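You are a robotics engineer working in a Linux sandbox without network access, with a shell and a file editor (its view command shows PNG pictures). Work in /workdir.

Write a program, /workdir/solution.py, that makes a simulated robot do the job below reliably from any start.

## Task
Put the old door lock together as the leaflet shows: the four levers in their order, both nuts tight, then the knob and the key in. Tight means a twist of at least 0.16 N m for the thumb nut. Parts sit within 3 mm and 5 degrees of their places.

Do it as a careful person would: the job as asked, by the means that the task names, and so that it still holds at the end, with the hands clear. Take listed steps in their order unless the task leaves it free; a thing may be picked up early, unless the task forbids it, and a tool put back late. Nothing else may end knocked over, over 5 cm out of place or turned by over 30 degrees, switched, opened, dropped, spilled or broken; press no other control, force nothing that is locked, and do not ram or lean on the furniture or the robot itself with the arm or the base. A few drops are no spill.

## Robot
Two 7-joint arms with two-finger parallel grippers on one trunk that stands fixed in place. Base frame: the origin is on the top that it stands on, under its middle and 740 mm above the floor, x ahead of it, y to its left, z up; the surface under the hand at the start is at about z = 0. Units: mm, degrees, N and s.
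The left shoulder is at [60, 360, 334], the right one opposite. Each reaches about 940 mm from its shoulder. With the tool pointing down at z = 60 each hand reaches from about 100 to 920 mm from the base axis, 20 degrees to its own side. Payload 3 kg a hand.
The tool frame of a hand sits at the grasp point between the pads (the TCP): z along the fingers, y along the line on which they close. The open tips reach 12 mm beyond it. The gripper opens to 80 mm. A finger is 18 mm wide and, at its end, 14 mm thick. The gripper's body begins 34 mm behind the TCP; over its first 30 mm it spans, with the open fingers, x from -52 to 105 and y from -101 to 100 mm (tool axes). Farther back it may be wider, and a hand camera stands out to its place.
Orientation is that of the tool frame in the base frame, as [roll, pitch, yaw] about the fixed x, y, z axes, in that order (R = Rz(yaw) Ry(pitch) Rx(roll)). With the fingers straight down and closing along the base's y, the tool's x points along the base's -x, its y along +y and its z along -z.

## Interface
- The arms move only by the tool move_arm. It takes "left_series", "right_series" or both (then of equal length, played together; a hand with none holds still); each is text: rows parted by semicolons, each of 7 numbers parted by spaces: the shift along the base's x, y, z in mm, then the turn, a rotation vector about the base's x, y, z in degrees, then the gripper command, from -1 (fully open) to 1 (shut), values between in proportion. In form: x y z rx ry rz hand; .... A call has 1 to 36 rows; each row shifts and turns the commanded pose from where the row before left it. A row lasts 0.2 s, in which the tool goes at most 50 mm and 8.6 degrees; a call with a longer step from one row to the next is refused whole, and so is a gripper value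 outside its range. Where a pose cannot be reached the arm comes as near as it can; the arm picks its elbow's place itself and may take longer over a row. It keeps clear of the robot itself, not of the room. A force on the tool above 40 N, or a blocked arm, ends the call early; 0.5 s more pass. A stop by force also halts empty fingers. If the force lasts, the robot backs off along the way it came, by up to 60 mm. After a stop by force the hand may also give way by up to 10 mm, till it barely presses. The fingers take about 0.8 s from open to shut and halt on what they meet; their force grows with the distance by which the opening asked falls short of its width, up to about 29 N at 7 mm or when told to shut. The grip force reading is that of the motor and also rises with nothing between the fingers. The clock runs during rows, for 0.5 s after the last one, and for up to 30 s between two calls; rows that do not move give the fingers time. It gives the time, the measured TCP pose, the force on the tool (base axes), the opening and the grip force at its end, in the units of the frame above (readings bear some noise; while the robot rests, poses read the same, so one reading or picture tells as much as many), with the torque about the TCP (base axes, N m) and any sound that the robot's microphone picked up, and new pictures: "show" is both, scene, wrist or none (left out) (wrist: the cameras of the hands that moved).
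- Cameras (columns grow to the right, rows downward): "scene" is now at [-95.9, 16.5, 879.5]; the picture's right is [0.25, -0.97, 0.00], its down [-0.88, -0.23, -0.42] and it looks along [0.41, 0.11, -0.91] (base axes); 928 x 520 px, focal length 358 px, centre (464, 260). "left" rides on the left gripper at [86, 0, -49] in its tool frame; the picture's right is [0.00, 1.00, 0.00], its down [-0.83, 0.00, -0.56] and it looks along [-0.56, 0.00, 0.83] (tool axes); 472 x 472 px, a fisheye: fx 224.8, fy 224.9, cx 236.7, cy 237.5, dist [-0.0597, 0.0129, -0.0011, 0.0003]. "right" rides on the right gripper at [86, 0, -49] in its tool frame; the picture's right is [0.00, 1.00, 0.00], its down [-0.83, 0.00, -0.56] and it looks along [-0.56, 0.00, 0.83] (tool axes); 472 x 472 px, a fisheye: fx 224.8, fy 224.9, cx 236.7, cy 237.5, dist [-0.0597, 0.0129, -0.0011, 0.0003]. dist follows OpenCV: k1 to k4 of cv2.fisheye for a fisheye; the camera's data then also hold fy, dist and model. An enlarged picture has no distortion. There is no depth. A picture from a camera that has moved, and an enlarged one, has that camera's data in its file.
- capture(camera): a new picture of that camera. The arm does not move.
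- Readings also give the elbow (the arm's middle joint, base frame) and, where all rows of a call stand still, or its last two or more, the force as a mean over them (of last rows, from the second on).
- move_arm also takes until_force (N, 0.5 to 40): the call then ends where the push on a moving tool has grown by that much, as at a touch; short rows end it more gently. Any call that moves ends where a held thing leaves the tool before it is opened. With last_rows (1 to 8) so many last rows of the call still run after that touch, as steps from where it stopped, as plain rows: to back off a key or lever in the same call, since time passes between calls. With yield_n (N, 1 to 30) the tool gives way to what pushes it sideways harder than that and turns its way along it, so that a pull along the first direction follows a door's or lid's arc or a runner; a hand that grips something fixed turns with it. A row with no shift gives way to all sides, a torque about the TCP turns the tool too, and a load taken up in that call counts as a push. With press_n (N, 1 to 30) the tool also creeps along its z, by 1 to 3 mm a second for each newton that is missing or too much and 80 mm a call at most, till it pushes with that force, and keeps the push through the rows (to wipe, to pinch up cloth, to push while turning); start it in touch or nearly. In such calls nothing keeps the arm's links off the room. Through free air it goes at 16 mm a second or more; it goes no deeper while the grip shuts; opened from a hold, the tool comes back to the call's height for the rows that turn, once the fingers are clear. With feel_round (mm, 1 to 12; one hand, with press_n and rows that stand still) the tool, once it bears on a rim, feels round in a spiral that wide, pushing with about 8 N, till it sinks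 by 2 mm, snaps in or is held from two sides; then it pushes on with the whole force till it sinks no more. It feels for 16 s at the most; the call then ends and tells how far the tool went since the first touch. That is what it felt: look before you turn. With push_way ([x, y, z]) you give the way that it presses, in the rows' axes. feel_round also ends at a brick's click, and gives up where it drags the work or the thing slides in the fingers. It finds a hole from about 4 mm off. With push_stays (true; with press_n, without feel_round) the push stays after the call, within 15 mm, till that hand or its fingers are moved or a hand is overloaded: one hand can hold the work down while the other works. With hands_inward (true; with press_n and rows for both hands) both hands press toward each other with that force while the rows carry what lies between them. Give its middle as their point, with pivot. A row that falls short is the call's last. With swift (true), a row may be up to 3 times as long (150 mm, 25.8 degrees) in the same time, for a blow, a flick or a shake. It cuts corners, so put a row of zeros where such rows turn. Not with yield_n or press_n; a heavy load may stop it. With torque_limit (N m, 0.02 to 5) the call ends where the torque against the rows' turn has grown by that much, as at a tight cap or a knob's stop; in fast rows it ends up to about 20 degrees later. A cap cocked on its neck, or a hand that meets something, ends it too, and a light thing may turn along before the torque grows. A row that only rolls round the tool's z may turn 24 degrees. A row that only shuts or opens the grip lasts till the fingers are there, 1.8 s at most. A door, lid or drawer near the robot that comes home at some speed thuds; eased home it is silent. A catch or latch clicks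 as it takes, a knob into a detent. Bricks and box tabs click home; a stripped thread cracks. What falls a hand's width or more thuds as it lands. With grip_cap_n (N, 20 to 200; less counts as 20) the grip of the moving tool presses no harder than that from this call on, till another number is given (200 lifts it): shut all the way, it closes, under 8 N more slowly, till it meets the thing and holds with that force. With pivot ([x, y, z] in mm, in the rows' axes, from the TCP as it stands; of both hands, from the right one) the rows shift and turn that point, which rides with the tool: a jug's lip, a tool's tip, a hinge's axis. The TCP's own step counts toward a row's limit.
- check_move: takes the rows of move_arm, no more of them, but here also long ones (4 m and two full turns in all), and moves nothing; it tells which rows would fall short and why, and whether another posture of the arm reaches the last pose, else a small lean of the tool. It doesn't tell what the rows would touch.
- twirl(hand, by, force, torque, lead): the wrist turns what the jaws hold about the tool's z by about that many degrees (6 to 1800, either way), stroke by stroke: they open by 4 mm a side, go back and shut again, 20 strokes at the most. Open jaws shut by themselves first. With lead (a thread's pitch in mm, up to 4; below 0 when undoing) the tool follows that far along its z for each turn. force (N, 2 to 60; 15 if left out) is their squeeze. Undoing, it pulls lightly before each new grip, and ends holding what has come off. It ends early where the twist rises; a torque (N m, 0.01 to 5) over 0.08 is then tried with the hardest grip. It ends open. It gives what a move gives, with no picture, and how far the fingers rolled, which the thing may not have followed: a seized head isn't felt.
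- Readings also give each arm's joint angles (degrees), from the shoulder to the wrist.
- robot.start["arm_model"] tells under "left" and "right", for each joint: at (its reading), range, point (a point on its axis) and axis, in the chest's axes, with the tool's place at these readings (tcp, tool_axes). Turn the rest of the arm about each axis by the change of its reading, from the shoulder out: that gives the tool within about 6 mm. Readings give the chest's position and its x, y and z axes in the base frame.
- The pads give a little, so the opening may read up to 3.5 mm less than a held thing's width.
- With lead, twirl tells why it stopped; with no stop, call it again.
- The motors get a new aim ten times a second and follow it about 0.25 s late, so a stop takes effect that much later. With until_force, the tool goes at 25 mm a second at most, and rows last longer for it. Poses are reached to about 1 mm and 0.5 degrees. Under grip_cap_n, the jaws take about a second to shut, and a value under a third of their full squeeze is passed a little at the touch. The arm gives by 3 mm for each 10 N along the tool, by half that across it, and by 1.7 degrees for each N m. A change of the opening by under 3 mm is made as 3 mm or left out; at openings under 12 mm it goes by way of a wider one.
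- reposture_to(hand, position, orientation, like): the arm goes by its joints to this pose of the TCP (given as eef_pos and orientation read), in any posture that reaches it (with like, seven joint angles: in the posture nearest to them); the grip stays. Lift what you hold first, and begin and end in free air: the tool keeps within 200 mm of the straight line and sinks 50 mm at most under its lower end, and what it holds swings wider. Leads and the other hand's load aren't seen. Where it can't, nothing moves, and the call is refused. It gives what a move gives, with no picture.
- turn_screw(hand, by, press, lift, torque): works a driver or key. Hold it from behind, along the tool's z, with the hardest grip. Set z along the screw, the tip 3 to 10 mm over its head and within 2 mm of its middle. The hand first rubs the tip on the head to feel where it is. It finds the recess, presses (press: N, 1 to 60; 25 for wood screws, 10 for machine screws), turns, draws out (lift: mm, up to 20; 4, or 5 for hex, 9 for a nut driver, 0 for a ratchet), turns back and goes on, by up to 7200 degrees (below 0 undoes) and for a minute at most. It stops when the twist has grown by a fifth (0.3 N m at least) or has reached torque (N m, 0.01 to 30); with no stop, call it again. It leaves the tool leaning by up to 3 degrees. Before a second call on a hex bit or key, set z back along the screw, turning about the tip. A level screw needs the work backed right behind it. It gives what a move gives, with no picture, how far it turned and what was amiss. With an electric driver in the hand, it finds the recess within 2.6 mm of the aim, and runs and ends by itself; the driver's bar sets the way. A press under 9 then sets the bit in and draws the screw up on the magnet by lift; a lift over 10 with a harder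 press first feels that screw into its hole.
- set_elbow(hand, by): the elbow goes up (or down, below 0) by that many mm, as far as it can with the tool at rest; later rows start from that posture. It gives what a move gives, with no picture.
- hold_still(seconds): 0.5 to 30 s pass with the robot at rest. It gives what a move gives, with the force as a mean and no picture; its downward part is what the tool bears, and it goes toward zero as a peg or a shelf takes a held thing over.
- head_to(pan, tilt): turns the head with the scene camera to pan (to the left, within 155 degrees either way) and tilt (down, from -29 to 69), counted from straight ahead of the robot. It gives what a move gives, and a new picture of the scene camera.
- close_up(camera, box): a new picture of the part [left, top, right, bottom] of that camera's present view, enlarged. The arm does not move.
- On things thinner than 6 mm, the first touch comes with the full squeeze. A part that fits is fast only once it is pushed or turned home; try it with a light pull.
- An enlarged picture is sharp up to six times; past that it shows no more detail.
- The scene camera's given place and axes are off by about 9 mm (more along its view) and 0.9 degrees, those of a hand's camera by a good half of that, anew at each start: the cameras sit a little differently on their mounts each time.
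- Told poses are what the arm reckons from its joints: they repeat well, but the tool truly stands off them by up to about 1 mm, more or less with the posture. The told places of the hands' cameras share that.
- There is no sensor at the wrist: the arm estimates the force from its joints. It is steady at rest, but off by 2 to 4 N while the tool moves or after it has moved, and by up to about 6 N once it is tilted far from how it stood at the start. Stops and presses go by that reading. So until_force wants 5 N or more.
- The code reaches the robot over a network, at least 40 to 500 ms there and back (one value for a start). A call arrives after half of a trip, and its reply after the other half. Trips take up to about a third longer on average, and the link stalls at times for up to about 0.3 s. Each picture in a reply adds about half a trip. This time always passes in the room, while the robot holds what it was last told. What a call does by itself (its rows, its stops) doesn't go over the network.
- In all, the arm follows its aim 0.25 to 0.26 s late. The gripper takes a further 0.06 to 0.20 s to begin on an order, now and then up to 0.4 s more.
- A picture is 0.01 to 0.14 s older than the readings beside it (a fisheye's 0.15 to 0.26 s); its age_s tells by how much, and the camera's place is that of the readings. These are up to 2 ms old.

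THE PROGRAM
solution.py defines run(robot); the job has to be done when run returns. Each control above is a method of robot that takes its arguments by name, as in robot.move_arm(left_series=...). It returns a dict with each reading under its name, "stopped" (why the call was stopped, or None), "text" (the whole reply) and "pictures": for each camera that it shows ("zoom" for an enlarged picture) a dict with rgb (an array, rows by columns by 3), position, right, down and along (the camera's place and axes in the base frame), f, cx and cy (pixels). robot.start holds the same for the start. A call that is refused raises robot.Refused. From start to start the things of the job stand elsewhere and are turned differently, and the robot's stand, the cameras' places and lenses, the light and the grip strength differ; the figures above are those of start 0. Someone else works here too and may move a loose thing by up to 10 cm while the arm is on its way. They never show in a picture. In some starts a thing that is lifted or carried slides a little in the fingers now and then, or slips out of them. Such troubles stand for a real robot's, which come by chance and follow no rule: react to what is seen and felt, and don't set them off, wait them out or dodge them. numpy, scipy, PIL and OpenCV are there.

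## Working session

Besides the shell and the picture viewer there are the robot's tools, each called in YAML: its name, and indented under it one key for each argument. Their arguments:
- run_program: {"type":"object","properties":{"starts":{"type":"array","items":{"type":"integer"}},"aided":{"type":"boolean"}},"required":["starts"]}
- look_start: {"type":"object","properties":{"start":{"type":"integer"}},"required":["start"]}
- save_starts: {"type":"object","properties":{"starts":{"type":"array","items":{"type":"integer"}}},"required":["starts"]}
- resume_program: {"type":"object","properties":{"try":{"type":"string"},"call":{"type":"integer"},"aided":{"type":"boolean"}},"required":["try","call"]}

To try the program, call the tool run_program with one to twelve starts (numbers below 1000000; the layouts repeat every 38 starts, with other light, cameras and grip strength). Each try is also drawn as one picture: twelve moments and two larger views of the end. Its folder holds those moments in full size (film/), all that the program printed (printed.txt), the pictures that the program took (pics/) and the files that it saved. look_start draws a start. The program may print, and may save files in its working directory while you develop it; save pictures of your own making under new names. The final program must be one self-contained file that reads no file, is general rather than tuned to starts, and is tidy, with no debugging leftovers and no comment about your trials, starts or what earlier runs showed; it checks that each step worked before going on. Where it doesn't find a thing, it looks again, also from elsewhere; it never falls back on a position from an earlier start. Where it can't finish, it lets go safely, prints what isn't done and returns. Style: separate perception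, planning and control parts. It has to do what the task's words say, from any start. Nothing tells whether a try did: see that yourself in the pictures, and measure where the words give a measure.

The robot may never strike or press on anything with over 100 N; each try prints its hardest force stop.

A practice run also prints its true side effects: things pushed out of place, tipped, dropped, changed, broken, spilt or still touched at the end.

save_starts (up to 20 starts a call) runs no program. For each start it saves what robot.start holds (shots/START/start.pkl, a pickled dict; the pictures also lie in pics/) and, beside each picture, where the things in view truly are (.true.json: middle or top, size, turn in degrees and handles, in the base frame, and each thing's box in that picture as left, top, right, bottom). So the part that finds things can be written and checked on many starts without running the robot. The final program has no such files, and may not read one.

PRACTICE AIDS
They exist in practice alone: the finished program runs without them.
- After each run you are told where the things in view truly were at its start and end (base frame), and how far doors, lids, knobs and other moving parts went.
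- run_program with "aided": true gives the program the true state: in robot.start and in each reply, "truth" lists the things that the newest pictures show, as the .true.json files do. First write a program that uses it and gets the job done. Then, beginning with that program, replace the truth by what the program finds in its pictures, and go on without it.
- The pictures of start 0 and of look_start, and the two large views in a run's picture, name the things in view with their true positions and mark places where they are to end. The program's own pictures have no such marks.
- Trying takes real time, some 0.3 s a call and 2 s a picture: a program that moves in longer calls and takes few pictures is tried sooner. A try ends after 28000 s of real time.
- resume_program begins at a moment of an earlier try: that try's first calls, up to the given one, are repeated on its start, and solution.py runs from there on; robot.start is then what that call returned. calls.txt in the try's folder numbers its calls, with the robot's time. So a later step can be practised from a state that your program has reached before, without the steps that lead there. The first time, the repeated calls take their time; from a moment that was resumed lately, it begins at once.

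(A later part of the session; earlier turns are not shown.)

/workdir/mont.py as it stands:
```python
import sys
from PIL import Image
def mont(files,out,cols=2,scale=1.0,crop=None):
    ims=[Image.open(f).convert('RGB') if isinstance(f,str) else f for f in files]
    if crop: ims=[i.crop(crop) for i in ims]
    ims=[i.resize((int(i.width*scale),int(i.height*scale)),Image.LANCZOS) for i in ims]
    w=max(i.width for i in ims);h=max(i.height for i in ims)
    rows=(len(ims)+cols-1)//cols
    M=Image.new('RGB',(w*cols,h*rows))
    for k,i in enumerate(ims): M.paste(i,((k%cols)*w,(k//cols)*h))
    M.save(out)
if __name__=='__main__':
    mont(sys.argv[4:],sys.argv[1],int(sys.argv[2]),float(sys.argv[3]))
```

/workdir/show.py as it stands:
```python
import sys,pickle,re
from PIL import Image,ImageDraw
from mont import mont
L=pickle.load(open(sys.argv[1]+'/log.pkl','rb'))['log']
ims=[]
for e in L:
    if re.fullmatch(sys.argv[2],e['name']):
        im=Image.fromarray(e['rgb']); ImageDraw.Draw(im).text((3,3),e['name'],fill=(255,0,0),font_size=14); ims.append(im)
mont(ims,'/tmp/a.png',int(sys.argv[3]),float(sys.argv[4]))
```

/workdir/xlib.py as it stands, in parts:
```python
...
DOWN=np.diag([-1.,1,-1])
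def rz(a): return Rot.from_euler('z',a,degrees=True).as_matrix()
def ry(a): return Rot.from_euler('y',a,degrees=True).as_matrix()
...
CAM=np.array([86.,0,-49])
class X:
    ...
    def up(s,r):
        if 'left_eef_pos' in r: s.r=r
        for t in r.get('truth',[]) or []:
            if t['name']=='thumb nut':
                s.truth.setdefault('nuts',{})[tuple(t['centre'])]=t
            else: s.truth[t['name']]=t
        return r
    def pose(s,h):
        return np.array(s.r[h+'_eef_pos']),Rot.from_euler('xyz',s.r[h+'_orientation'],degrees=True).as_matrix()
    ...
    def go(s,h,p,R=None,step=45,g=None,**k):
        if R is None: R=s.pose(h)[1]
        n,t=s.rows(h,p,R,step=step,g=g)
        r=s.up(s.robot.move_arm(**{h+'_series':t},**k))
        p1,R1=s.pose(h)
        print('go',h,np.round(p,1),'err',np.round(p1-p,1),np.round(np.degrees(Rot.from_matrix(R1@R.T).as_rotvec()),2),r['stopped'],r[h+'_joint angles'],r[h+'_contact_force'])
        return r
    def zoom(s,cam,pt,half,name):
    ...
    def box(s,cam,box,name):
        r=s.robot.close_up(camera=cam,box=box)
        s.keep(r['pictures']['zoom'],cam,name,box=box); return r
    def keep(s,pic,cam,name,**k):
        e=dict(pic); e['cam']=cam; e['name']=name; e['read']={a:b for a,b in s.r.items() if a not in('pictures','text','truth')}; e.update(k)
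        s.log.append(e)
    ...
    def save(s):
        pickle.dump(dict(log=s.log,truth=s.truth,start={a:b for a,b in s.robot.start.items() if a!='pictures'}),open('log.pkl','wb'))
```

View /tmp/a.png

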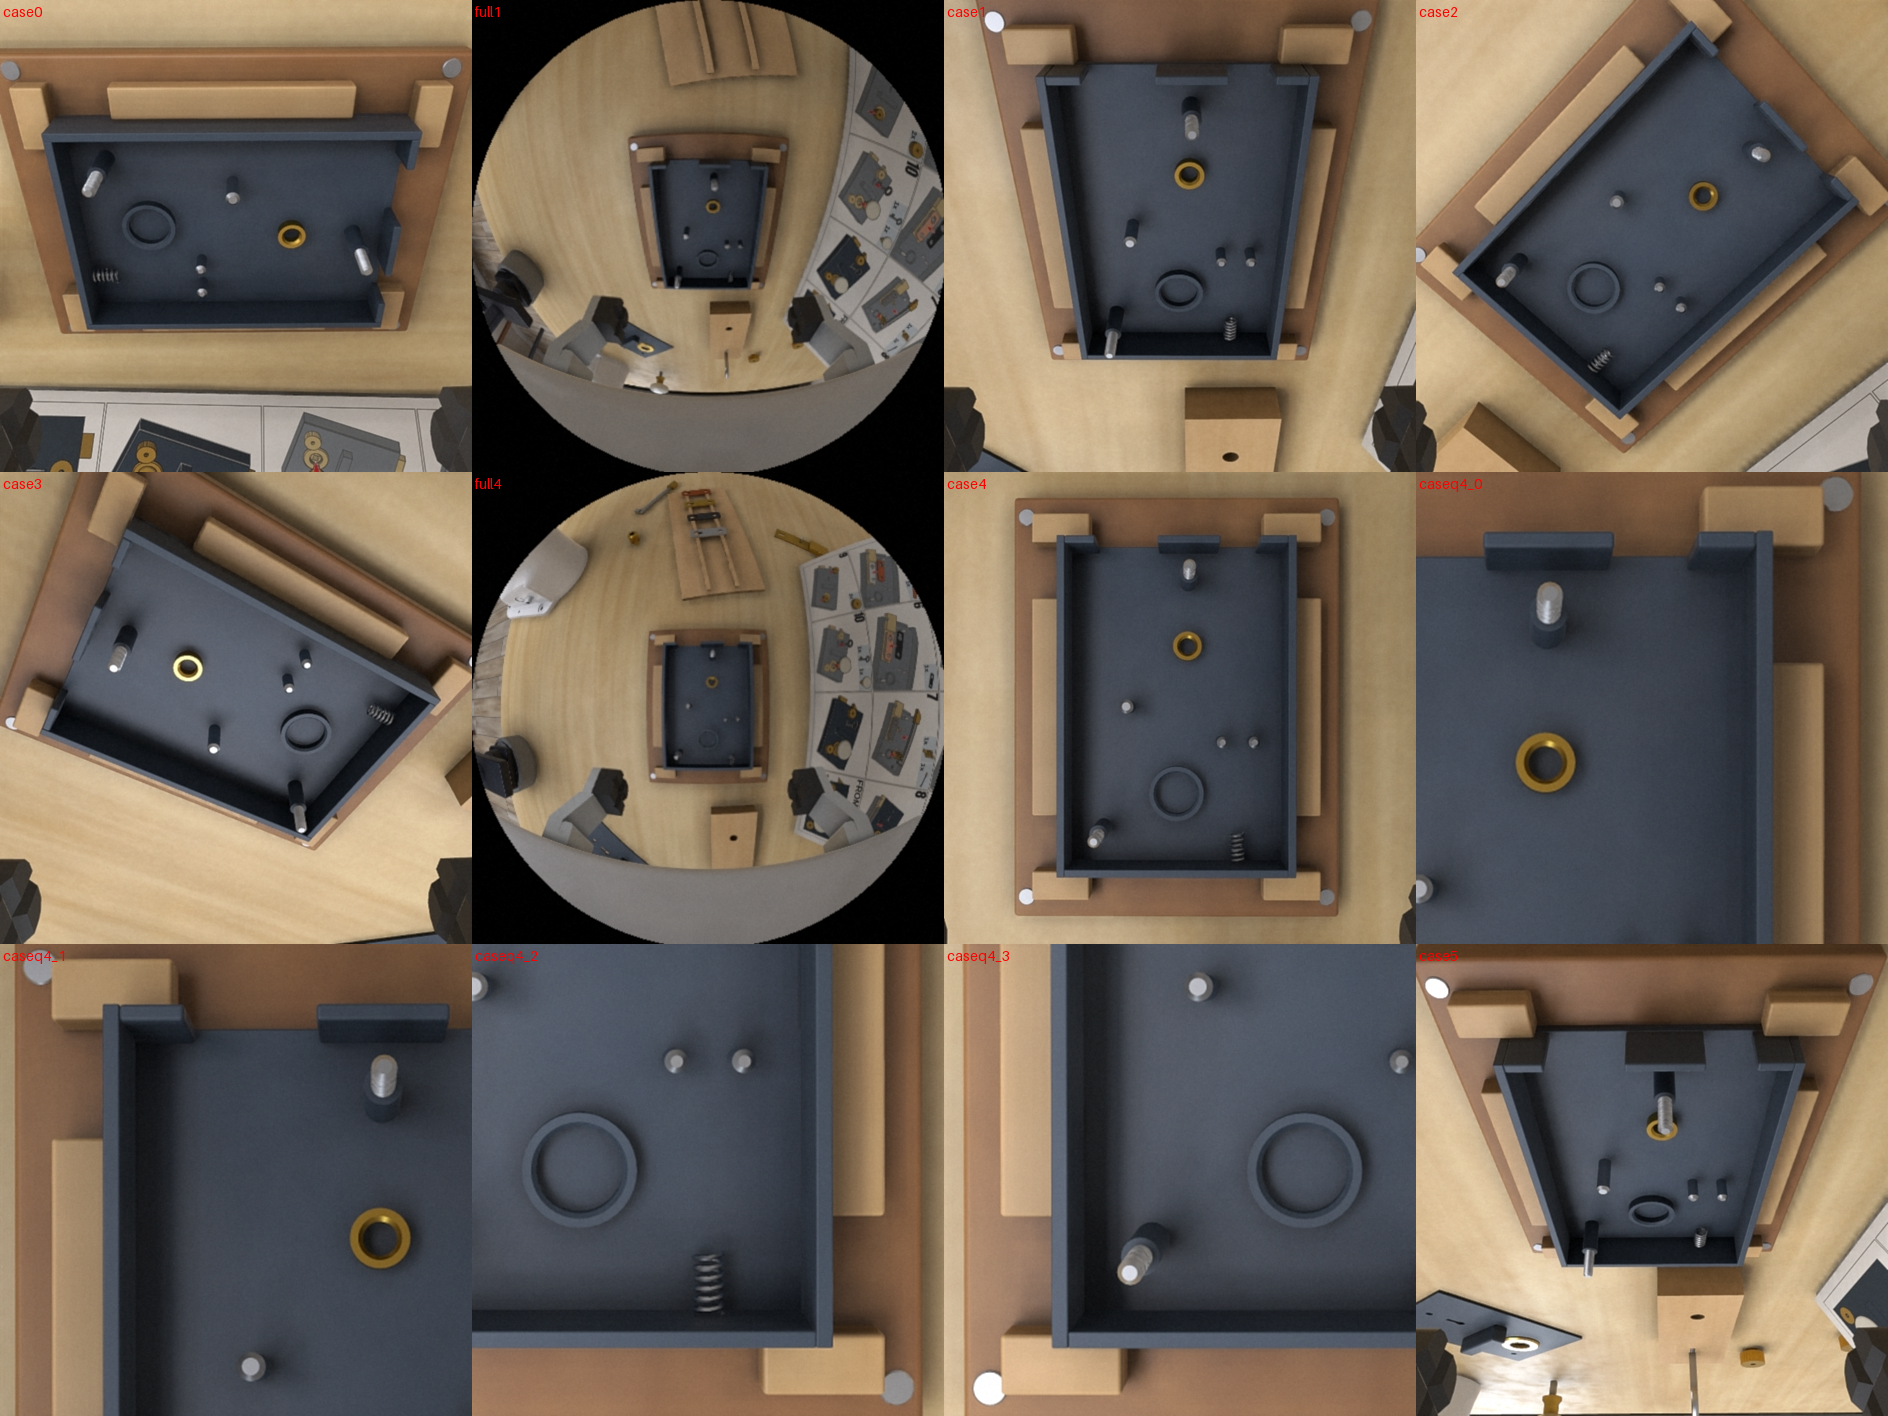

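```bash
cd /workdir; cat > exp.py <<'E'
def views(x,h,name,c,half,vs,extra=()):
    for k,(yaw,tilt,dist) in enumerate(vs):
        R=rz(yaw)@ry(tilt)@DOWN
        a=R@np.array([-.56,0,.83])
        p=np.array(c)-a*dist-R@CAM
        r=x.go(h,p,R)
        x.zoom(h,c,half,'%s%d'%(name,k))
        for i,(d,hh) in enumerate(extra): x.zoom(h,np.array(c)+d,hh,'%s%d_%d'%(name,k,i))
def run(robot):
    x=X(robot); T=x.truth
    try:
        x.go('right',[400,-450,380],DOWN)
        x.go('left',[400,350,350],DOWN)
        views(x,'left','latch',T['latch bolt']['centre'],85,[(0,34,230),(60,0,200),(90,-25,200),(-70,-25,200),(-120,10,200)],[((45,0,0),38),((-45,0,0),38)])
        views(x,'left','lever',[376,273,16],105,[(-90,34,230),(0,0,200),(60,10,200)],[((0,-50,0),48),((0,50,0),48)])
        x.go('left',[350,200,250],DOWN)
        views(x,'left','dead',T['dead bolt']['centre'],60,[(-50,34,230),(-50,-25,200),(-140,-20,200),(-100,0,200),(-180,10,200)])
        x.go('left',[350,200,350],rz(-90)@DOWN)
        x.go('left',[400,450,380],DOWN)
        views(x,'right','foll',T['brass follower']['centre'],30,[(0,34,230),(0,0,200),(80,-5,200),(-40,-5,200),(130,0,200)])
        x.go('right',[400,-400,300],DOWN)
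        views(x,'right','key',T['iron door key']['centre'],50,[(0,34,240),(15,-15,240),(100,-20,240),(-60,0,240)])
        views(x,'right','knob',T['white door knob']['centre'],45,[(0,34,240),(15,-25,240),(100,-35,240)])
        views(x,'right','nut',[501,-507,8],25,[(0,34,200),(15,-25,200),(100,0,200)])
        x.go('right',[400,-450,380],DOWN)
        c=T['lock cover']['centre']
        for i,d in enumerate([(0,0),(35,0),(-35,0)]): x.zoom('scene',np.array(c)+[d[0],d[1],0],100 if i==0 else 60,'covs%d'%i)
        x.go('right',[400,-350,300],rz(90)@DOWN)
        views(x,'right','cover',c,100,[(90,34,260),(140,10,260),(180,0,250)],[((35,0,0),60),((-35,0,0),60)])
    finally: x.save()
E
cat xlib.py exp.py > solution.py
```

```text
(no output)
```

run_program:
  starts: [16]
  aided: true

```text
start 16: the program ran to its end; ended at 103 s after 95 calls; force stops 0; side effects: none; picture: runs/006_start16/film.png
truly, at the start (base frame, mm): dead bolt middle [225.0, 87.0, 8.0], turned 40.0 degrees; brass lock lever middle [376.0, 298.0, 16.0], turned -1.0 degrees; steel lock lever middle [374.0, 198.0, 16.0], turned -1.0 degrees; copper lock lever middle [377.0, 348.0, 16.0], turned -1.0 degrees; black lock lever middle [375.0, 248.0, 16.0], turned -1.0 degrees; latch bolt middle [497.0, 337.0, 11.0], turned -179.0 degrees; brass follower middle [437.0, -219.0, 11.0], turned 80.0 degrees; lock cover middle [241.0, -298.0, 9.0], turned -170.0 degrees; white door knob middle [511.0, -389.0, 33.0], turned -157.0 degrees; iron door key middle [418.0, -383.0, 43.0], turned -75.0 degrees; thumb nut middle [501.0, -507.0, 8.0], turned -89.0 degrees; leaflet middle [601.0, -104.0, 133.0], turned -94.0 degrees; knob block middle [406.0, -336.0, 13.0],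 turned -75.0 degrees; lock parts board middle [377.0, 223.0, 8.0], turned -91.0 degrees; lock case middle [350.0, -100.0, 30.0], turned -90.0 degrees
truly, at the end (base frame, mm): dead bolt middle [225.0, 87.0, 8.0], turned 40.0 degrees; brass lock lever middle [376.0, 298.0, 16.0], turned -1.0 degrees; steel lock lever middle [374.0, 198.0, 16.0], turned -1.0 degrees; copper lock lever middle [377.0, 348.0, 16.0], turned -1.0 degrees; black lock lever middle [375.0, 248.0, 16.0], turned -1.0 degrees; latch bolt middle [497.0, 337.0, 11.0], turned -179.0 degrees; brass follower middle [437.0, -219.0, 11.0], turned 80.0 degrees; lock cover middle [241.0, -298.0, 9.0], turned -170.0 degrees; white door knob middle [511.0, -389.0, 33.0], turned -157.0 degrees; iron door key middle [418.0, -383.0, 43.0], turned -75.0 degrees; thumb nut middle [501.0, -507.0, 8.0], turned -89.0 degrees; thumb nut middle [247.0, -446.0, 8.0], turned -85.0 degrees; lock parts board middle [377.0, 223.0, 8.0], turned -91.0 degrees; knob block middle [406.0, -336.0, 13.0], turned -75.0 degrees; lock case middle [350.0, -100.0, 30.0], turned -90.0 degrees; leaflet middle [601.0, -104.0, 133.0], turned -94.0 degrees
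409.3 -195.8  125.3] err [-0.4 -1.4 -0.6] [ 0.16 -0.27 -0.37] None [4.9, -2.6, 20.3, 160.3, -10.6, 20.0, 75.5] [-0.1, -1.4, 0.1]
go right [ 453.7 -238.9  128. ] err [-1.   0.2 -1.5] [-0.02 -0.28  0.3 ] None [5.9, 1.0, 11.2, 154.5, -0.8, 24.2, -112.5] [-0.5, 0.5, 0.0]
go right [ 400 -400  300] err [-0.3 -0.7  0. ] [ 0.4 -0.1 -0.2] None [-20.6, -36.3, 13.3, 157.1, 9.6, 58.8, -14.6] [-0.6, 1.0, -0.5]
go right [ 461.9 -383.   194.6] err [0.5 0.5 0.2] [-0.33  0.4   0.12] None [-22.5, 7.9, 20.4, 129.0, -4.0, 78.0, 0.6] [-1.0, -0.5, 1.0]
go right [ 335.3 -405.2  175.6] err [22.8  3.7  3.3] [-1.14  8.88 -2.51] None [-39.3, -36.3, 41.6, 173.6, 44.7, 37.9, -51.5] [-0.3, 0.7, 0.4]
go right [ 434.8 -478.4  167.6] err [0.4 0.6 0.6] [-0.16 -0.22  0.03] None [-40.1, -4.0, 17.5, 149.1, 24.2, 48.3, -141.3] [-0.6, 0.8, 0.9]
go right [ 393.8 -341.1  193.2] err [-0.6  0.1  0.1] [-0.04 -0.14 -0.3 ] None [-47.8, -39.5, 59.0, 163.6, 45.7, 49.5, 31.0] [0.4, -0.6, 0.0]
go right [ 554.9 -389.   184.6] err [ 0.1  0.2 -0.1] [0.41 0.   0.22] None [-53.3, 37.1, 57.8, 107.8, -25.7, 88.8, 17.3] [-0.9, 1.3, -1.7]
go right [ 407.3 -416.8  148.7] err [-0.7 -0.8  0.2] [-0.18 -0.05 -0.18] None [-37.5, -13.8, 39.9, 166.4, 93.1, 13.4, -101.6] [0.4, 1.4, -0.3]
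go right [ 532.8 -512.9  128.3] err [ 1.1  0.3 -0.2] [0.04 0.34 0.03] None [-48.3, 23.1, 22.6, 122.2, 22.0, 60.1, -140.8] [-0.8, 1.0, 0.6]
go right [ 544.9 -507.   119.5] err [-1.1  0.1 -0.4] [-0.41  0.1  -0.12] None [-13.9, 29.2, 0.0, 108.9, -8.3, 75.4, -9.2] [-0.6, 1.5, 0.8]
go right [ 430.5 -525.9  103. ] err [-1.3 -0.6  0.2] [-0.43  0.19  0.43] None [-49.9, 6.4, 30.9, 153.8, 89.6, 10.3, -122.9] [2.0, 0.1, 1.4]
go right [ 505.5 -532.6  125. ] err [ 1.2 -0.3 -0.3] [0.14 0.33 0.  ] None [-38.5, 10.6, 16.6, 141.4, -6.2, 28.9, -116.7] [-1.3, -0.5, 0.9]
go right [ 400 -450  380] err [-0.7  1.8 -0.8] [-0.2  0.1 -0.4] None [-43.9, -41.5, 24.5, 146.2, 16.5, 73.4, -29.5] [-0.1, 0.6, -0.5]
go right [ 400 -350  300] err [ 1.6 -0.2  0.4] [-0.1 -0.   0.2] None [-16.0, -37.0, 17.3, 157.0, 11.9, 59.3, -98.4] [-0.9, -0.4, 1.6]
go right [ 241.  -254.1  180.6] err [-0.7 -1.  -0.3] [0.2 0.  0. ] None [-0.9, -53.6, 65.0, 173.1, 23.6, 66.3, -65.2] [-0.7, -0.1, 1.1]
go right [ 263.8 -317.1  183.6] err [-17.   48.5  -2.6] [-17.35  -7.73 -37.33] None [-9.0, -98.3, 86.9, 173.7, 59.8, 92.6, -108.0] [-1.9, 0.5, 0.7]
go right [ 295.  -298.   167.5] err [-46.3  30.   13.6] [-20.78 -21.75 -74.8 ] None [-9.6, -98.6, 86.8, 173.7, 60.5, 92.7, -109.6] [-1.9, 0.0, -0.5]
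```

```bash
cd /workdir; python3 show.py runs/006_start16 'latch.*|dead.*' 5 0.85; cp /tmp/a.png /tmp/b.png; python3 show.py runs/006_start16 'foll.*|key.*|knob.*|nut.*' 5 0.85
```

```text
(no output)
```

View /tmp/b.png

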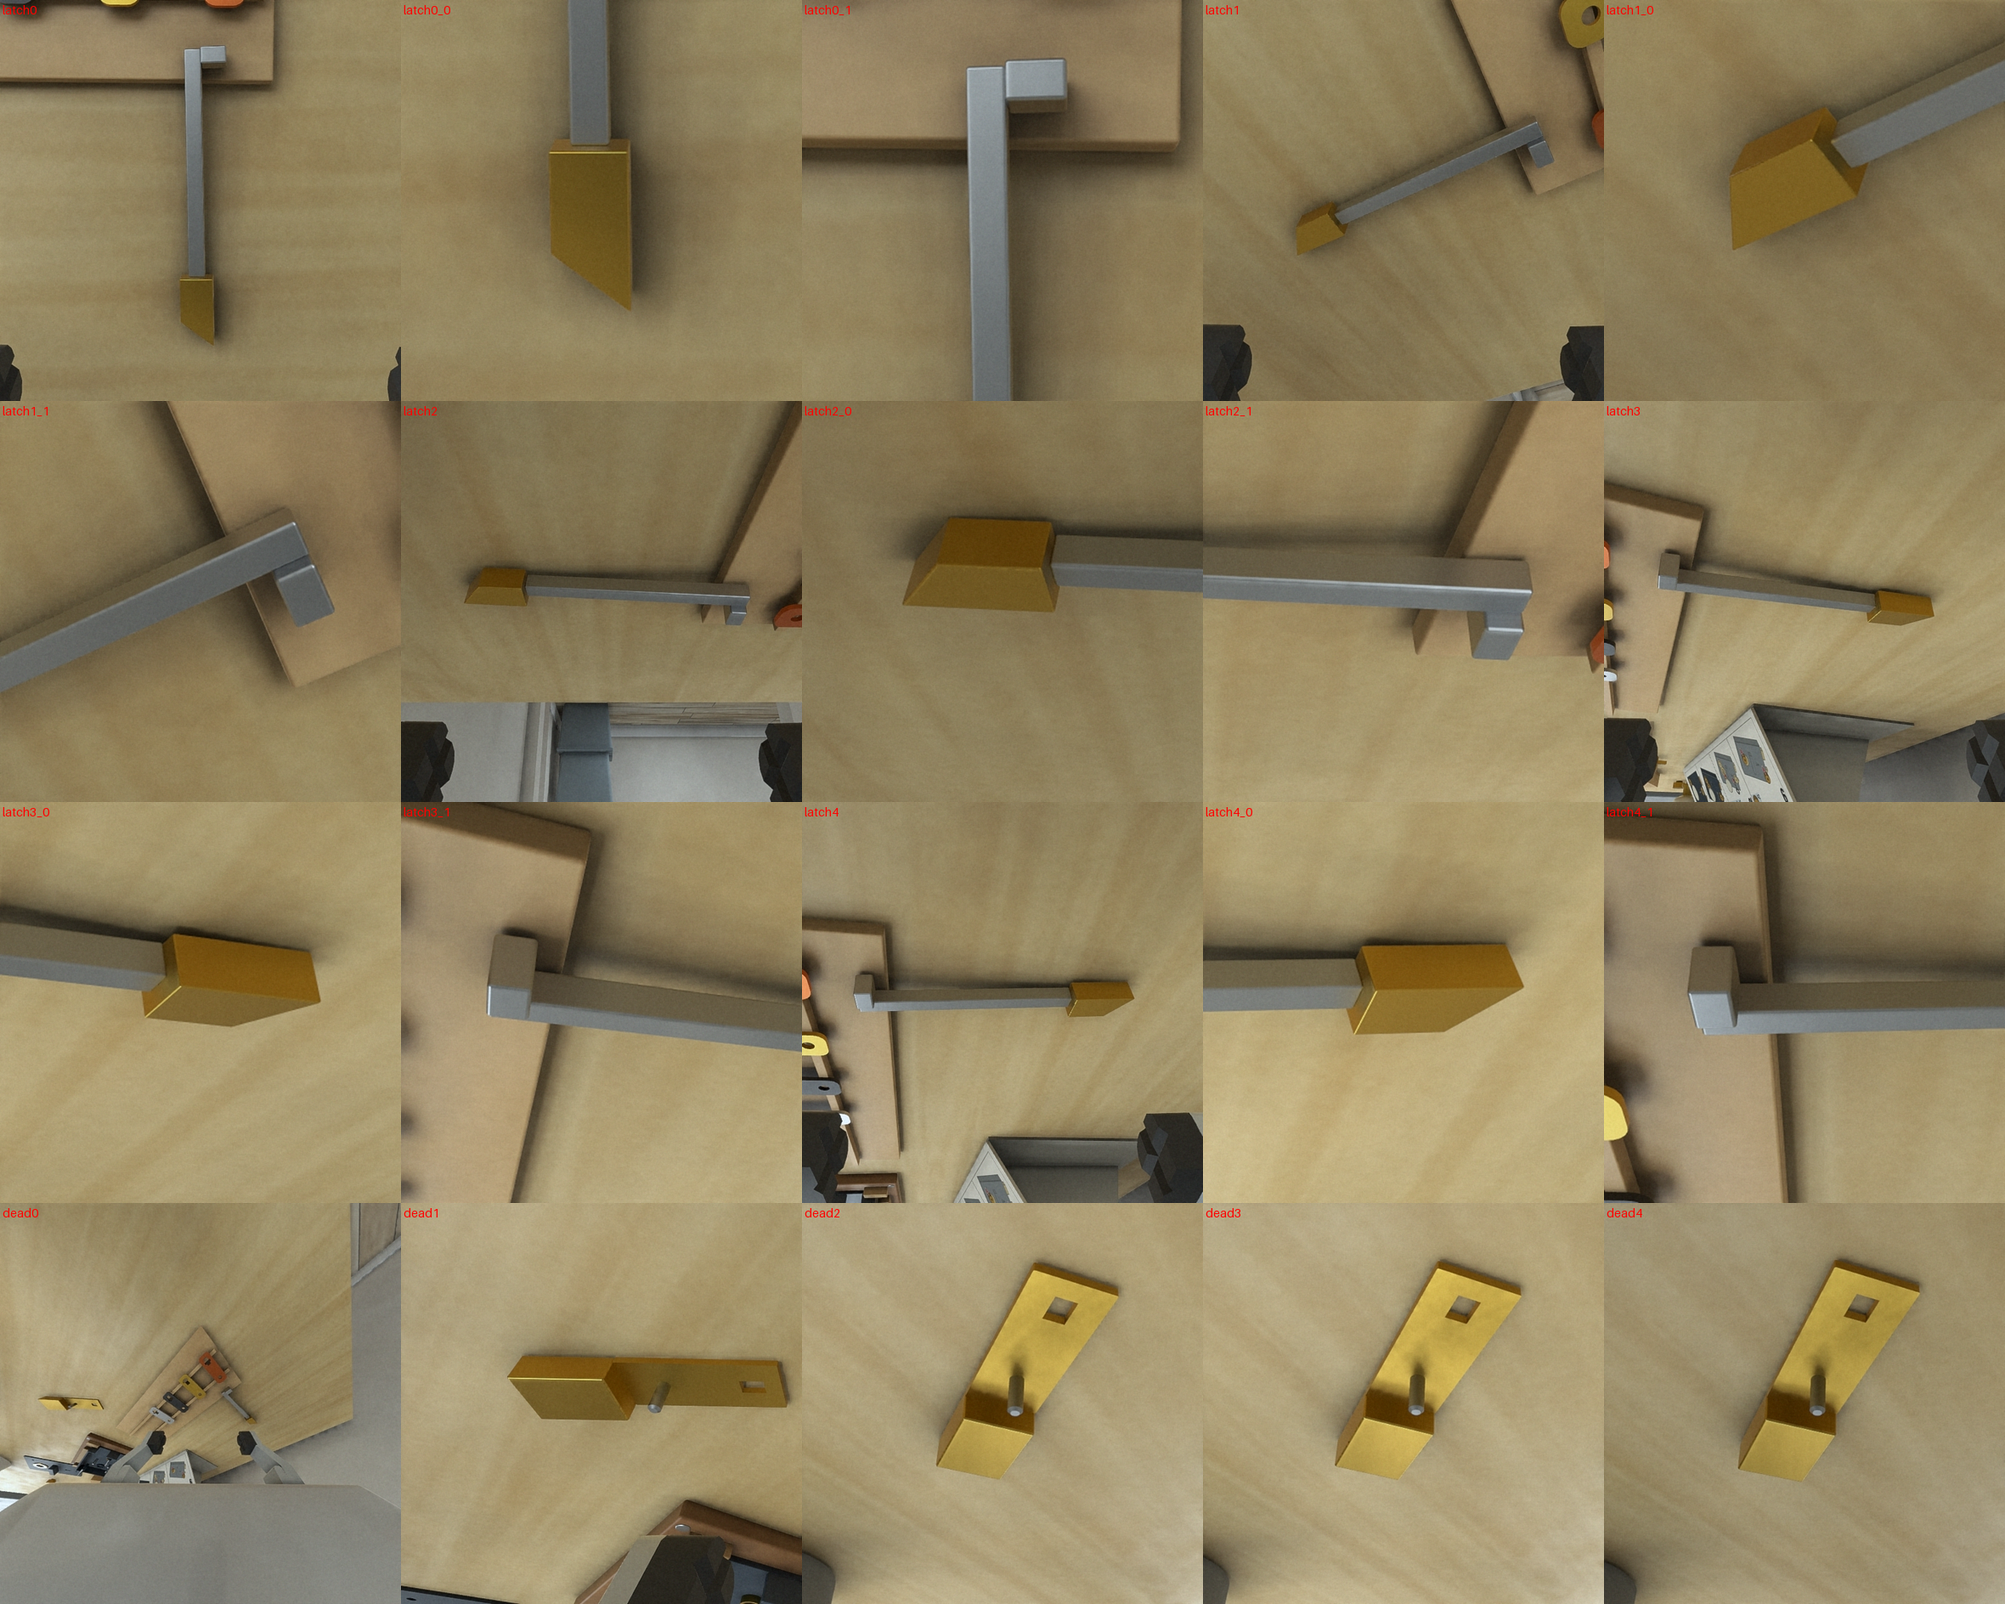

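View /tmp/a.png

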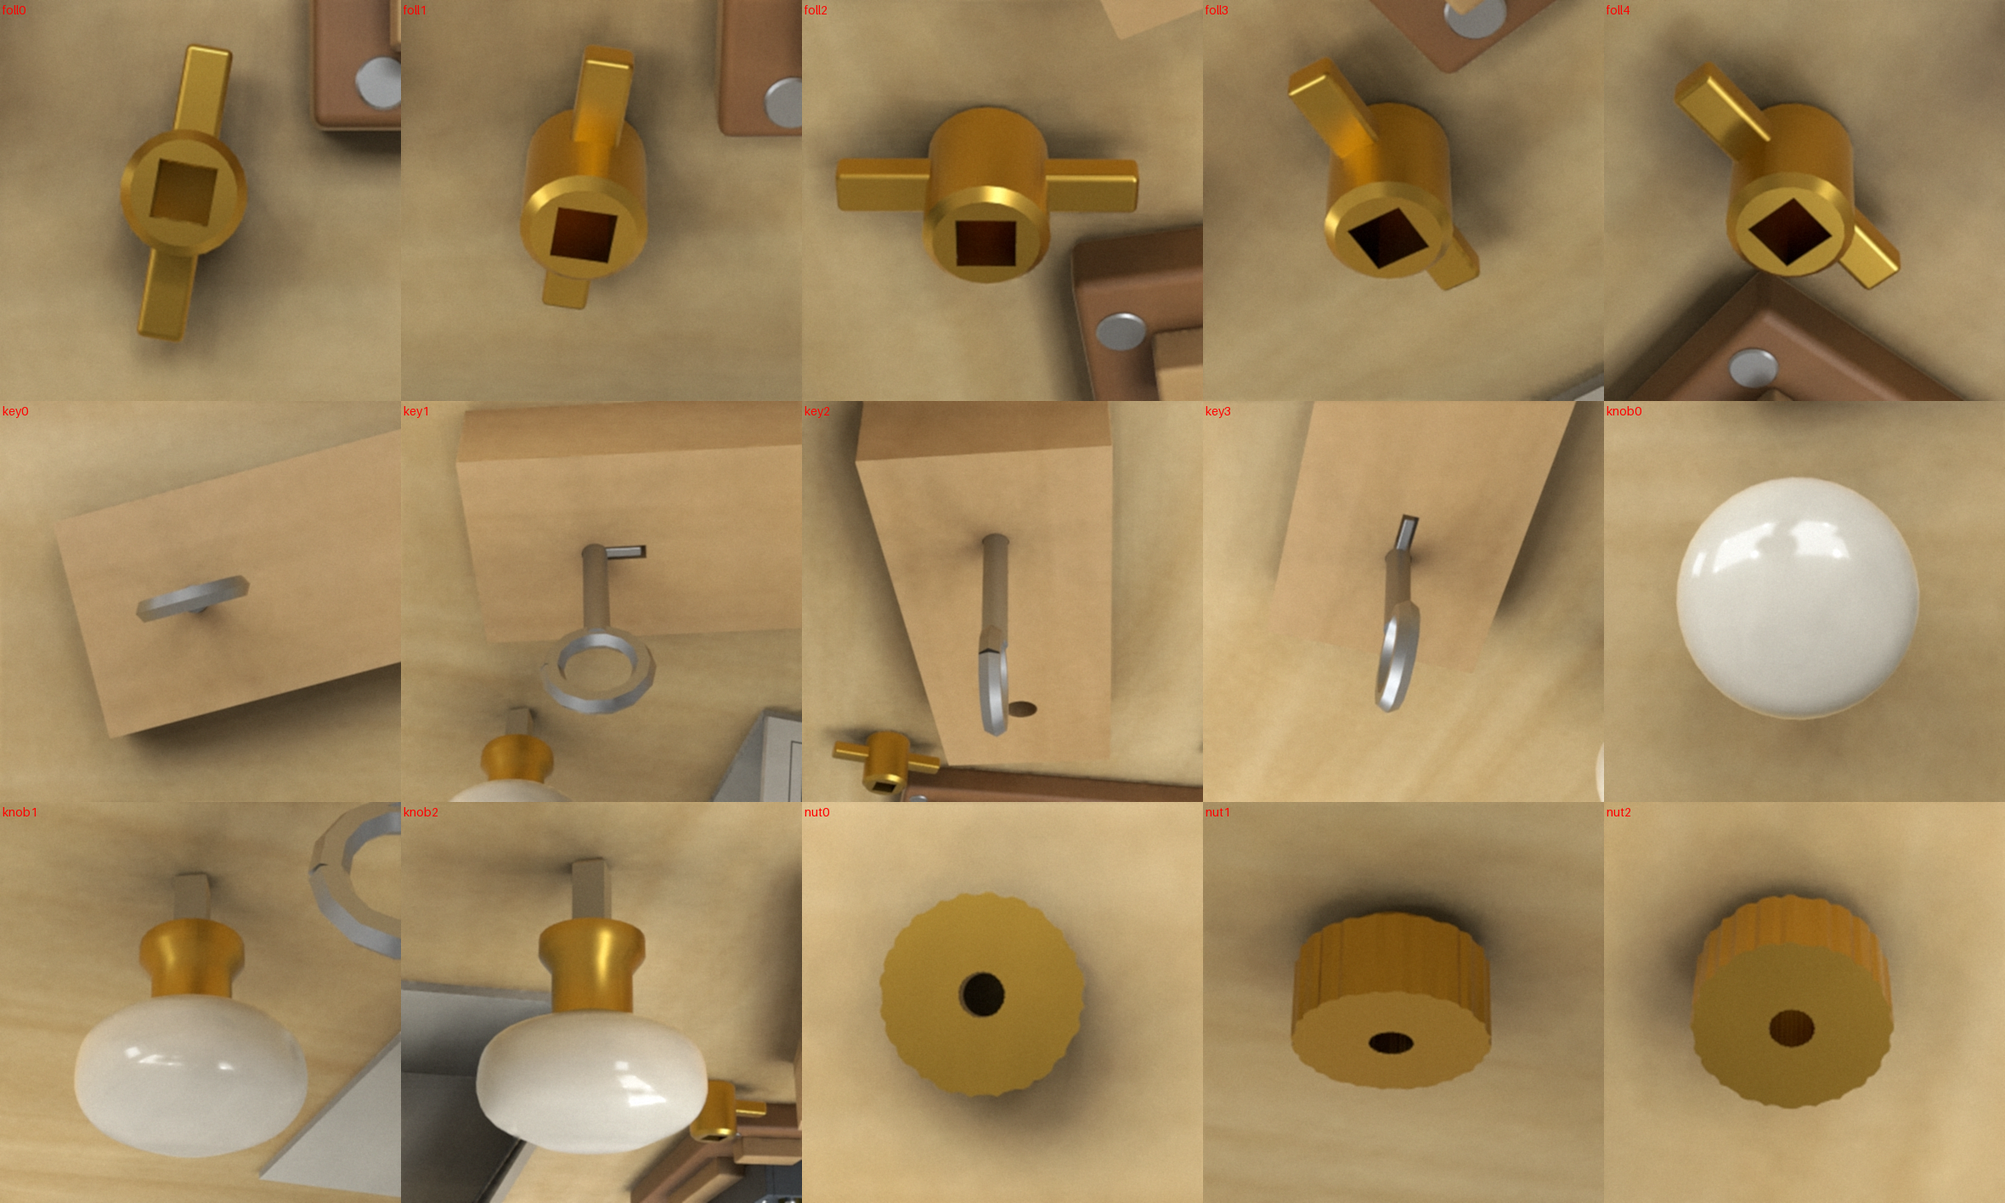

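```bash
cd /workdir; grep -n "go left" runs/006_start16/printed.txt | sed -n 10,18p; python3 show.py runs/006_start16 'lever.*|cov.*' 6 0.7; python3 - <<'E'
import pickle,numpy as np
for s in range(0,38,3):
    d=pickle.load(open(f'/workdir/shots/{s}/start.pkl','rb'))
    print(s,d['left_eef_pos'],d['right_eef_pos'],d['head pan, tilt'],d['pictures']['scene']['position'],d['pictures']['scene']['f'],d['pictures']['left']['f'],d['pictures']['left']['cx'],d['chest position'],d['arm_model']['left']['point'][0])
E
```

```text
11:go left [350 200 250] err [  44.    99.5 -120.8] [  2.85  -0.6  -43.9 ] None [58.7, 20.1, -54.5, 137.0, -153.7, -32.4, 119.8] [0.9, -1.1, 1.3]
12:go left [253.2  53.4 149.6] err [138.2 243.2 -21.7] [-22.63 -24.85   5.08] None [59.6, 20.1, -54.9, 137.4, -153.4, -32.2, 119.9] [1.2, -0.6, 1.7]
13:go left [178.1 142.9 103. ] err [86.  61.7 11.5] [8.98 6.59 2.63] None [164.9, 9.5, -152.1, 172.9, -105.6, -11.9, 72.6] [0.7, -0.5, -0.6]
14:go left [274.4 128.4 109.1] err [-2.8 19.6  2.5] [ 1.28 -0.17 22.47] None [164.9, -17.7, -137.5, 145.0, -162.3, -23.9, 72.3] [-0.7, 0.3, 1.0]
15:go left [229.5 112.6 125. ] err [ 39.9  34.6 -12.7] [-17.35   6.02 -16.31] None [164.9, -16.6, -136.9, 145.8, -161.9, -23.2, 73.6] [-1.1, 0.8, 0.7]
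16:go left [230.3  87.  127.7] err [ 37.6  59.7 -14.4] [-15.37  25.17  60.72] None [164.7, -16.3, -136.2, 145.9, -162.2, -23.2, 72.8] [-1.0, 0.7, 1.0]
17:go left [350 200 350] err [ -62.4  -39.8 -179. ] [-13.51   2.68 -20.72] None [146.0, -5.3, -117.4, 144.4, -163.4, -32.6, 83.7] [-0.2, -0.6, -0.4]
18:go left [400 450 380] err [-110.9 -283.3 -206.1] [ -13.1    -9.1  -107.35] None [134.1, -4.9, -106.7, 145.1, -163.4, -32.6, 85.4] [-0.7, -1.9, -0.8]
0 [468.2, 518.2, 351.4] [478.6, 78.3, 272.2] [14.4, 65.0] [-95.9  16.5 879.5] 358.2 224.8 236.7 [-0.1, 0.1, 334.0] [60.0, 360.0, 0.0]
3 [549.8, 82.9, 345.5] [445.1, -446.3, 357.6] [-30.8, 64.0] [-102.   -34.5  880.5] 374.7 224.8 236.7 [0.2, -0.1, 334.1] [60.0, 360.0, 0.0]
6 [478.5, 504.9, 292.0] [557.1, 55.9, 294.9] [12.6, 67.6] [-99.2  13.6 876.5] 335.8 224.8 236.7 [-0.1, -0.1, 334.0] [60.0, 360.0, 0.0]
9 [640.1, 219.0, 310.5] [492.8, -227.3, 289.5] [-19.1, 66.8] [-100.1  -20.7  877.4] 360.7 224.8 236.7 [0.1, 0.2, 333.9] [60.0, 360.0, 0.0]
12 [432.2, 457.3, 357.8] [557.1, -58.0, 328.6] [-3.7, 62.2] [-90.1  -4.5 882.7] 359.8 224.8 236.7 [-0.2, 0.1, 334.2] [60.0, 360.0, 0.0]
15 [581.9, 350.2, 251.7] [599.3, -186.8, 327.5] [3.1, 60.7] [-88.    4.  884.5] 375.3 224.8 236.7 [-0.1, 0.0, 334.0] [60.0, 360.0, 0.0]
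18 [541.4, 329.5, 286.9] [516.2, -194.0, 348.3] [-6.5, 63.8] [-92.6  -7.7 880.8] 406.6 224.8 236.7 [0.0, 0.0, 334.0] [60.0, 360.0, 0.0]
21 [591.1, 344.2, 340.6] [552.4, -116.2, 349.6] [4.1, 67.8] [-98.2   4.5 876.3] 319.8 224.8 236.7 [0.1, -0.0, 334.1] [60.0, 360.0, 0.0]
24 [455.0, 494.0, 353.1] [536.2, -83.9, 328.9] [16.6, 64.9] [-96.5  19.  879.5] 359.6 224.8 236.7 [0.1, -0.0, 334.0] [60.0, 360.0, 0.0]
27 [482.8, 296.7, 325.8] [599.0, -96.0, 315.0] [3.0, 66.3] [-95.9   3.4 877.9] 355.0 224.8 236.7 [0.1, 0.1, 334.0] [60.0, 360.0, 0.0]
30 [316.4, 460.3, 357.3] [484.1, 28.0, 312.4] [4.1, 61.3] [-89.    5.1 883.8] 383.8 224.8 236.7 [0.1, 0.1, 333.8] [60.0, 360.0, 0.0]
33 [632.3, 249.0, 297.1] [468.5, -214.0, 296.8] [-11.8, 67.7] [-99.2 -12.7 876.4] 422.3 224.8 236.7 [-0.1, -0.2, 334.0] [60.0, 360.0, 0.0]
36 [518.9, 404.1, 316.4] [643.6, -51.9, 326.1] [11.6, 68.5] [-100.3   12.3  875.5] 407.8 224.8 236.7 [0.1, 0.1, 334.2] [60.0, 360.0, 0.0]
```

View /tmp/a.png

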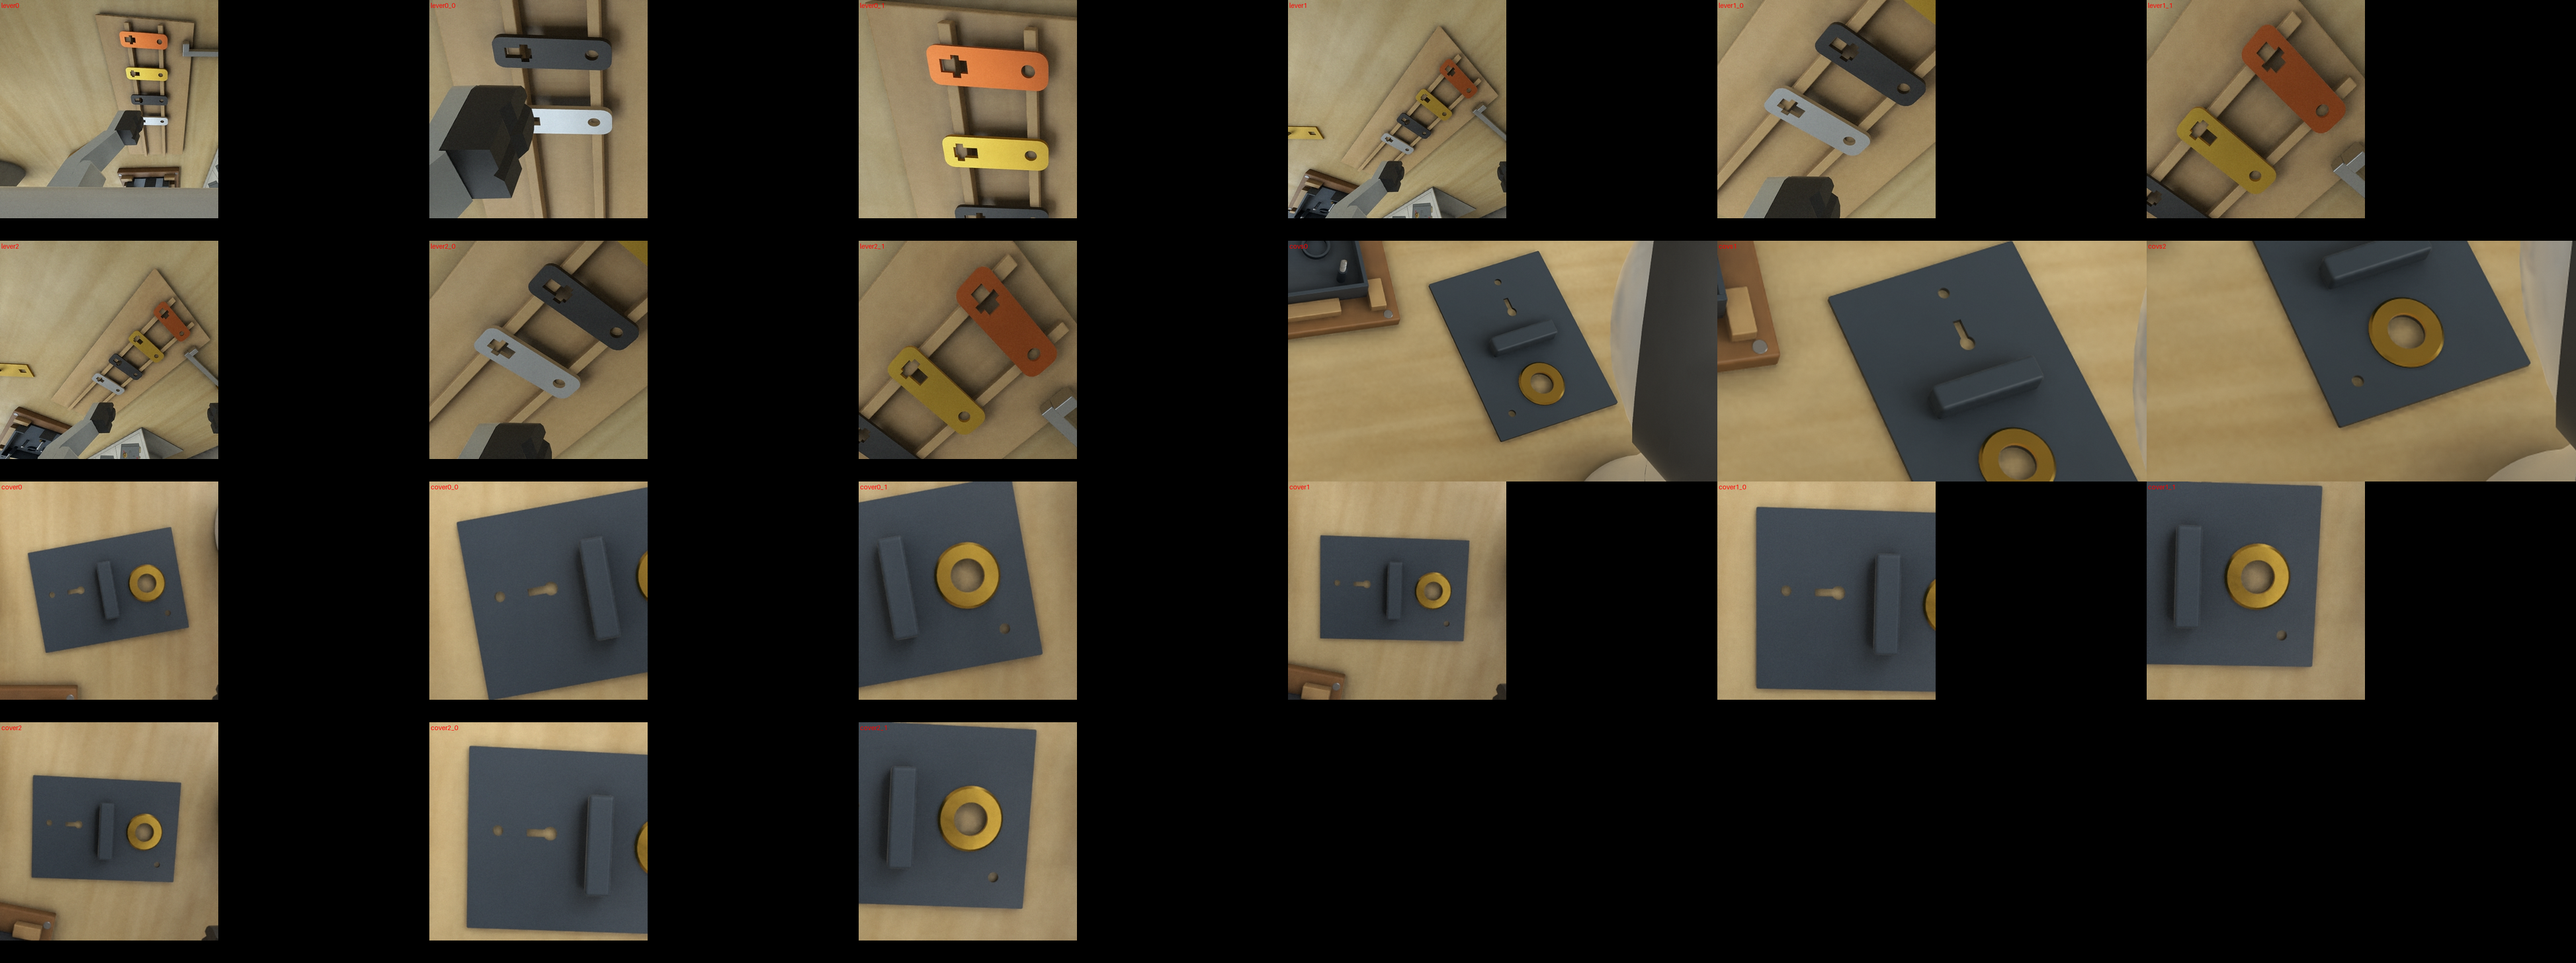

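```bash
cd /workdir; cat > kin.py <<'E'
class Kin:
    def __init__(self, model, chest):
        self.at = np.array(model['at'], float)
        self.low, self.high = np.array(model['range'], float).T
        self.points = np.array(model['point'], float) + chest
        self.axes = np.array(model['axis'], float)
        self.axes /= np.linalg.norm(self.axes, axis=1, keepdims=True)
        self.tool = np.eye(4)
        self.tool[:3, :3] = Rot.from_matrix(np.array(model['tool_axes']).T).as_matrix()
        self.tool[:3, 3] = np.array(model['tcp']) + chest
    def chain(self, q):
        q = np.atleast_2d(q)
        T = np.tile(np.eye(4), (len(q), 1, 1))
        points, axes = [], []
        for j in range(7):
            points.append(T[:, :3, :3] @ self.points[j] + T[:, :3, 3])
            axes.append(T[:, :3, :3] @ self.axes[j])
            step = np.tile(np.eye(4), (len(q), 1, 1))
            step[:, :3, :3] = Rot.from_rotvec(np.radians(q[:, j] - self.at[j])[:, None] * self.axes[j]).as_matrix()
            step[:, :3, 3] = self.points[j] - step[:, :3, :3] @ self.points[j]
            T = T @ step
        return T @ self.tool, np.stack(points, 1), np.stack(axes, 1)
    def solve(self, goals, q, rounds=60):
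        q=np.array(q,float)
        low=np.maximum(self.low+4,[-150,-90,-120,20,-130,12,-300]); high=np.minimum(self.high-3,[150,90,120,180,130,165,300])
        for k in range(rounds):
            T,P,A=self.chain(q)
            err=np.concatenate([(goals[:,:3,3]-T[:,:3,3])/300,Rot.from_matrix(goals[:,:3,:3]@T[:,:3,:3].transpose(0,2,1)).as_rotvec()],1)
            J=np.concatenate([np.cross(A,T[:,None,:3,3]-P)/300,A],2).transpose(0,2,1)
            inv=J.transpose(0,2,1)@np.linalg.inv(J@J.transpose(0,2,1)+1e-3*np.eye(6))
            pull=np.radians(-q*np.array([0,0,.3,0,.1,0,0]))*(k<rounds-15)
            dq=(inv@(err-(J@pull[...,None])[...,0])[...,None])[...,0]+pull
            dq*=np.minimum(1,.4/np.maximum(np.abs(dq).max(1,keepdims=True),1e-9))
            q=np.clip(q+np.degrees(dq),low,high)
        return q,np.linalg.norm(err,axis=1)*300
def P4(R,p):
    T=np.eye(4);T[:3,:3]=R;T[:3,3]=p;return T
E
cat > exp.py <<'E'
def rep(x,h,T,q):
    t=x.r['time_s']
    try:
        r=x.up(x.robot.reposture_to(hand=h,position=[float(v) for v in T[:3,3]],orientation=[float(v) for v in Rot.from_matrix(T[:3,:3]).as_euler('xyz',degrees=True)],like=[float(v) for v in q]))
    except x.robot.Refused as e:
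        print('refused',h,e); return
    p1,R1=x.pose(h)
    print('rep',h,'dt %.1f'%(r['time_s']-t),np.round(p1-T[:3,3],1),np.round(np.degrees(Rot.from_matrix(R1@T[:3,:3].T).as_rotvec()),2),np.round(q),r[h+'_joint angles'],r['stopped'])
def run(robot):
    x=X(robot); T=x.truth
    K={h:Kin(robot.start['arm_model'][h],np.array(robot.start['chest position'])) for h in('left','right')}
    try:
        rows={}
        for h in K:
            p,R=x.pose(h); rows[h+'_series']=x.rows(h,[p[0],p[1],400],R,n=4)[1]
        x.up(robot.move_arm(**rows))
        for h,s in(('left',1),('right',-1)):
            G=P4(rz(s*20)@ry(34)@DOWN,[290,s*660,380])
            q,e=K[h].solve(G[None],[[-50,-20,0,130,0,70,0]])
            rep(x,h,G,q[0])
        r=x.up(robot.head_to(pan=0,tilt=65)); pic=r['pictures']['scene']; x.keep(pic,'scene','full')
        x.robot.start['pictures']['scene']=pic
        f=pic['f']; w=int(232*f/358); hh=int(130*f/358)
        for i in range(3):
            for j in range(2):
                u=464+(i-1)*w*.93; v=268+(j-.5)*hh*.9
                x.box('scene',[int(u-w/2),int(v-hh/2),int(u+w/2),int(v+hh/2)],'tile%d%d'%(i,j))
        for h,s in(('left',1),('right',-1)):
            r=x.up(robot.capture(camera=h)); x.keep(r['pictures'][h],h,'full'+h)
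            x.zoom(h,[200,s*540,0],210,'side'+h)
        for n in('dead bolt','latch bolt'):
            x.zoom('scene',T[n]['centre'],90,n[:4])
    finally: x.save()
E
cat xlib.py kin.py exp.py > solution.py
```

```text
(no output)
```

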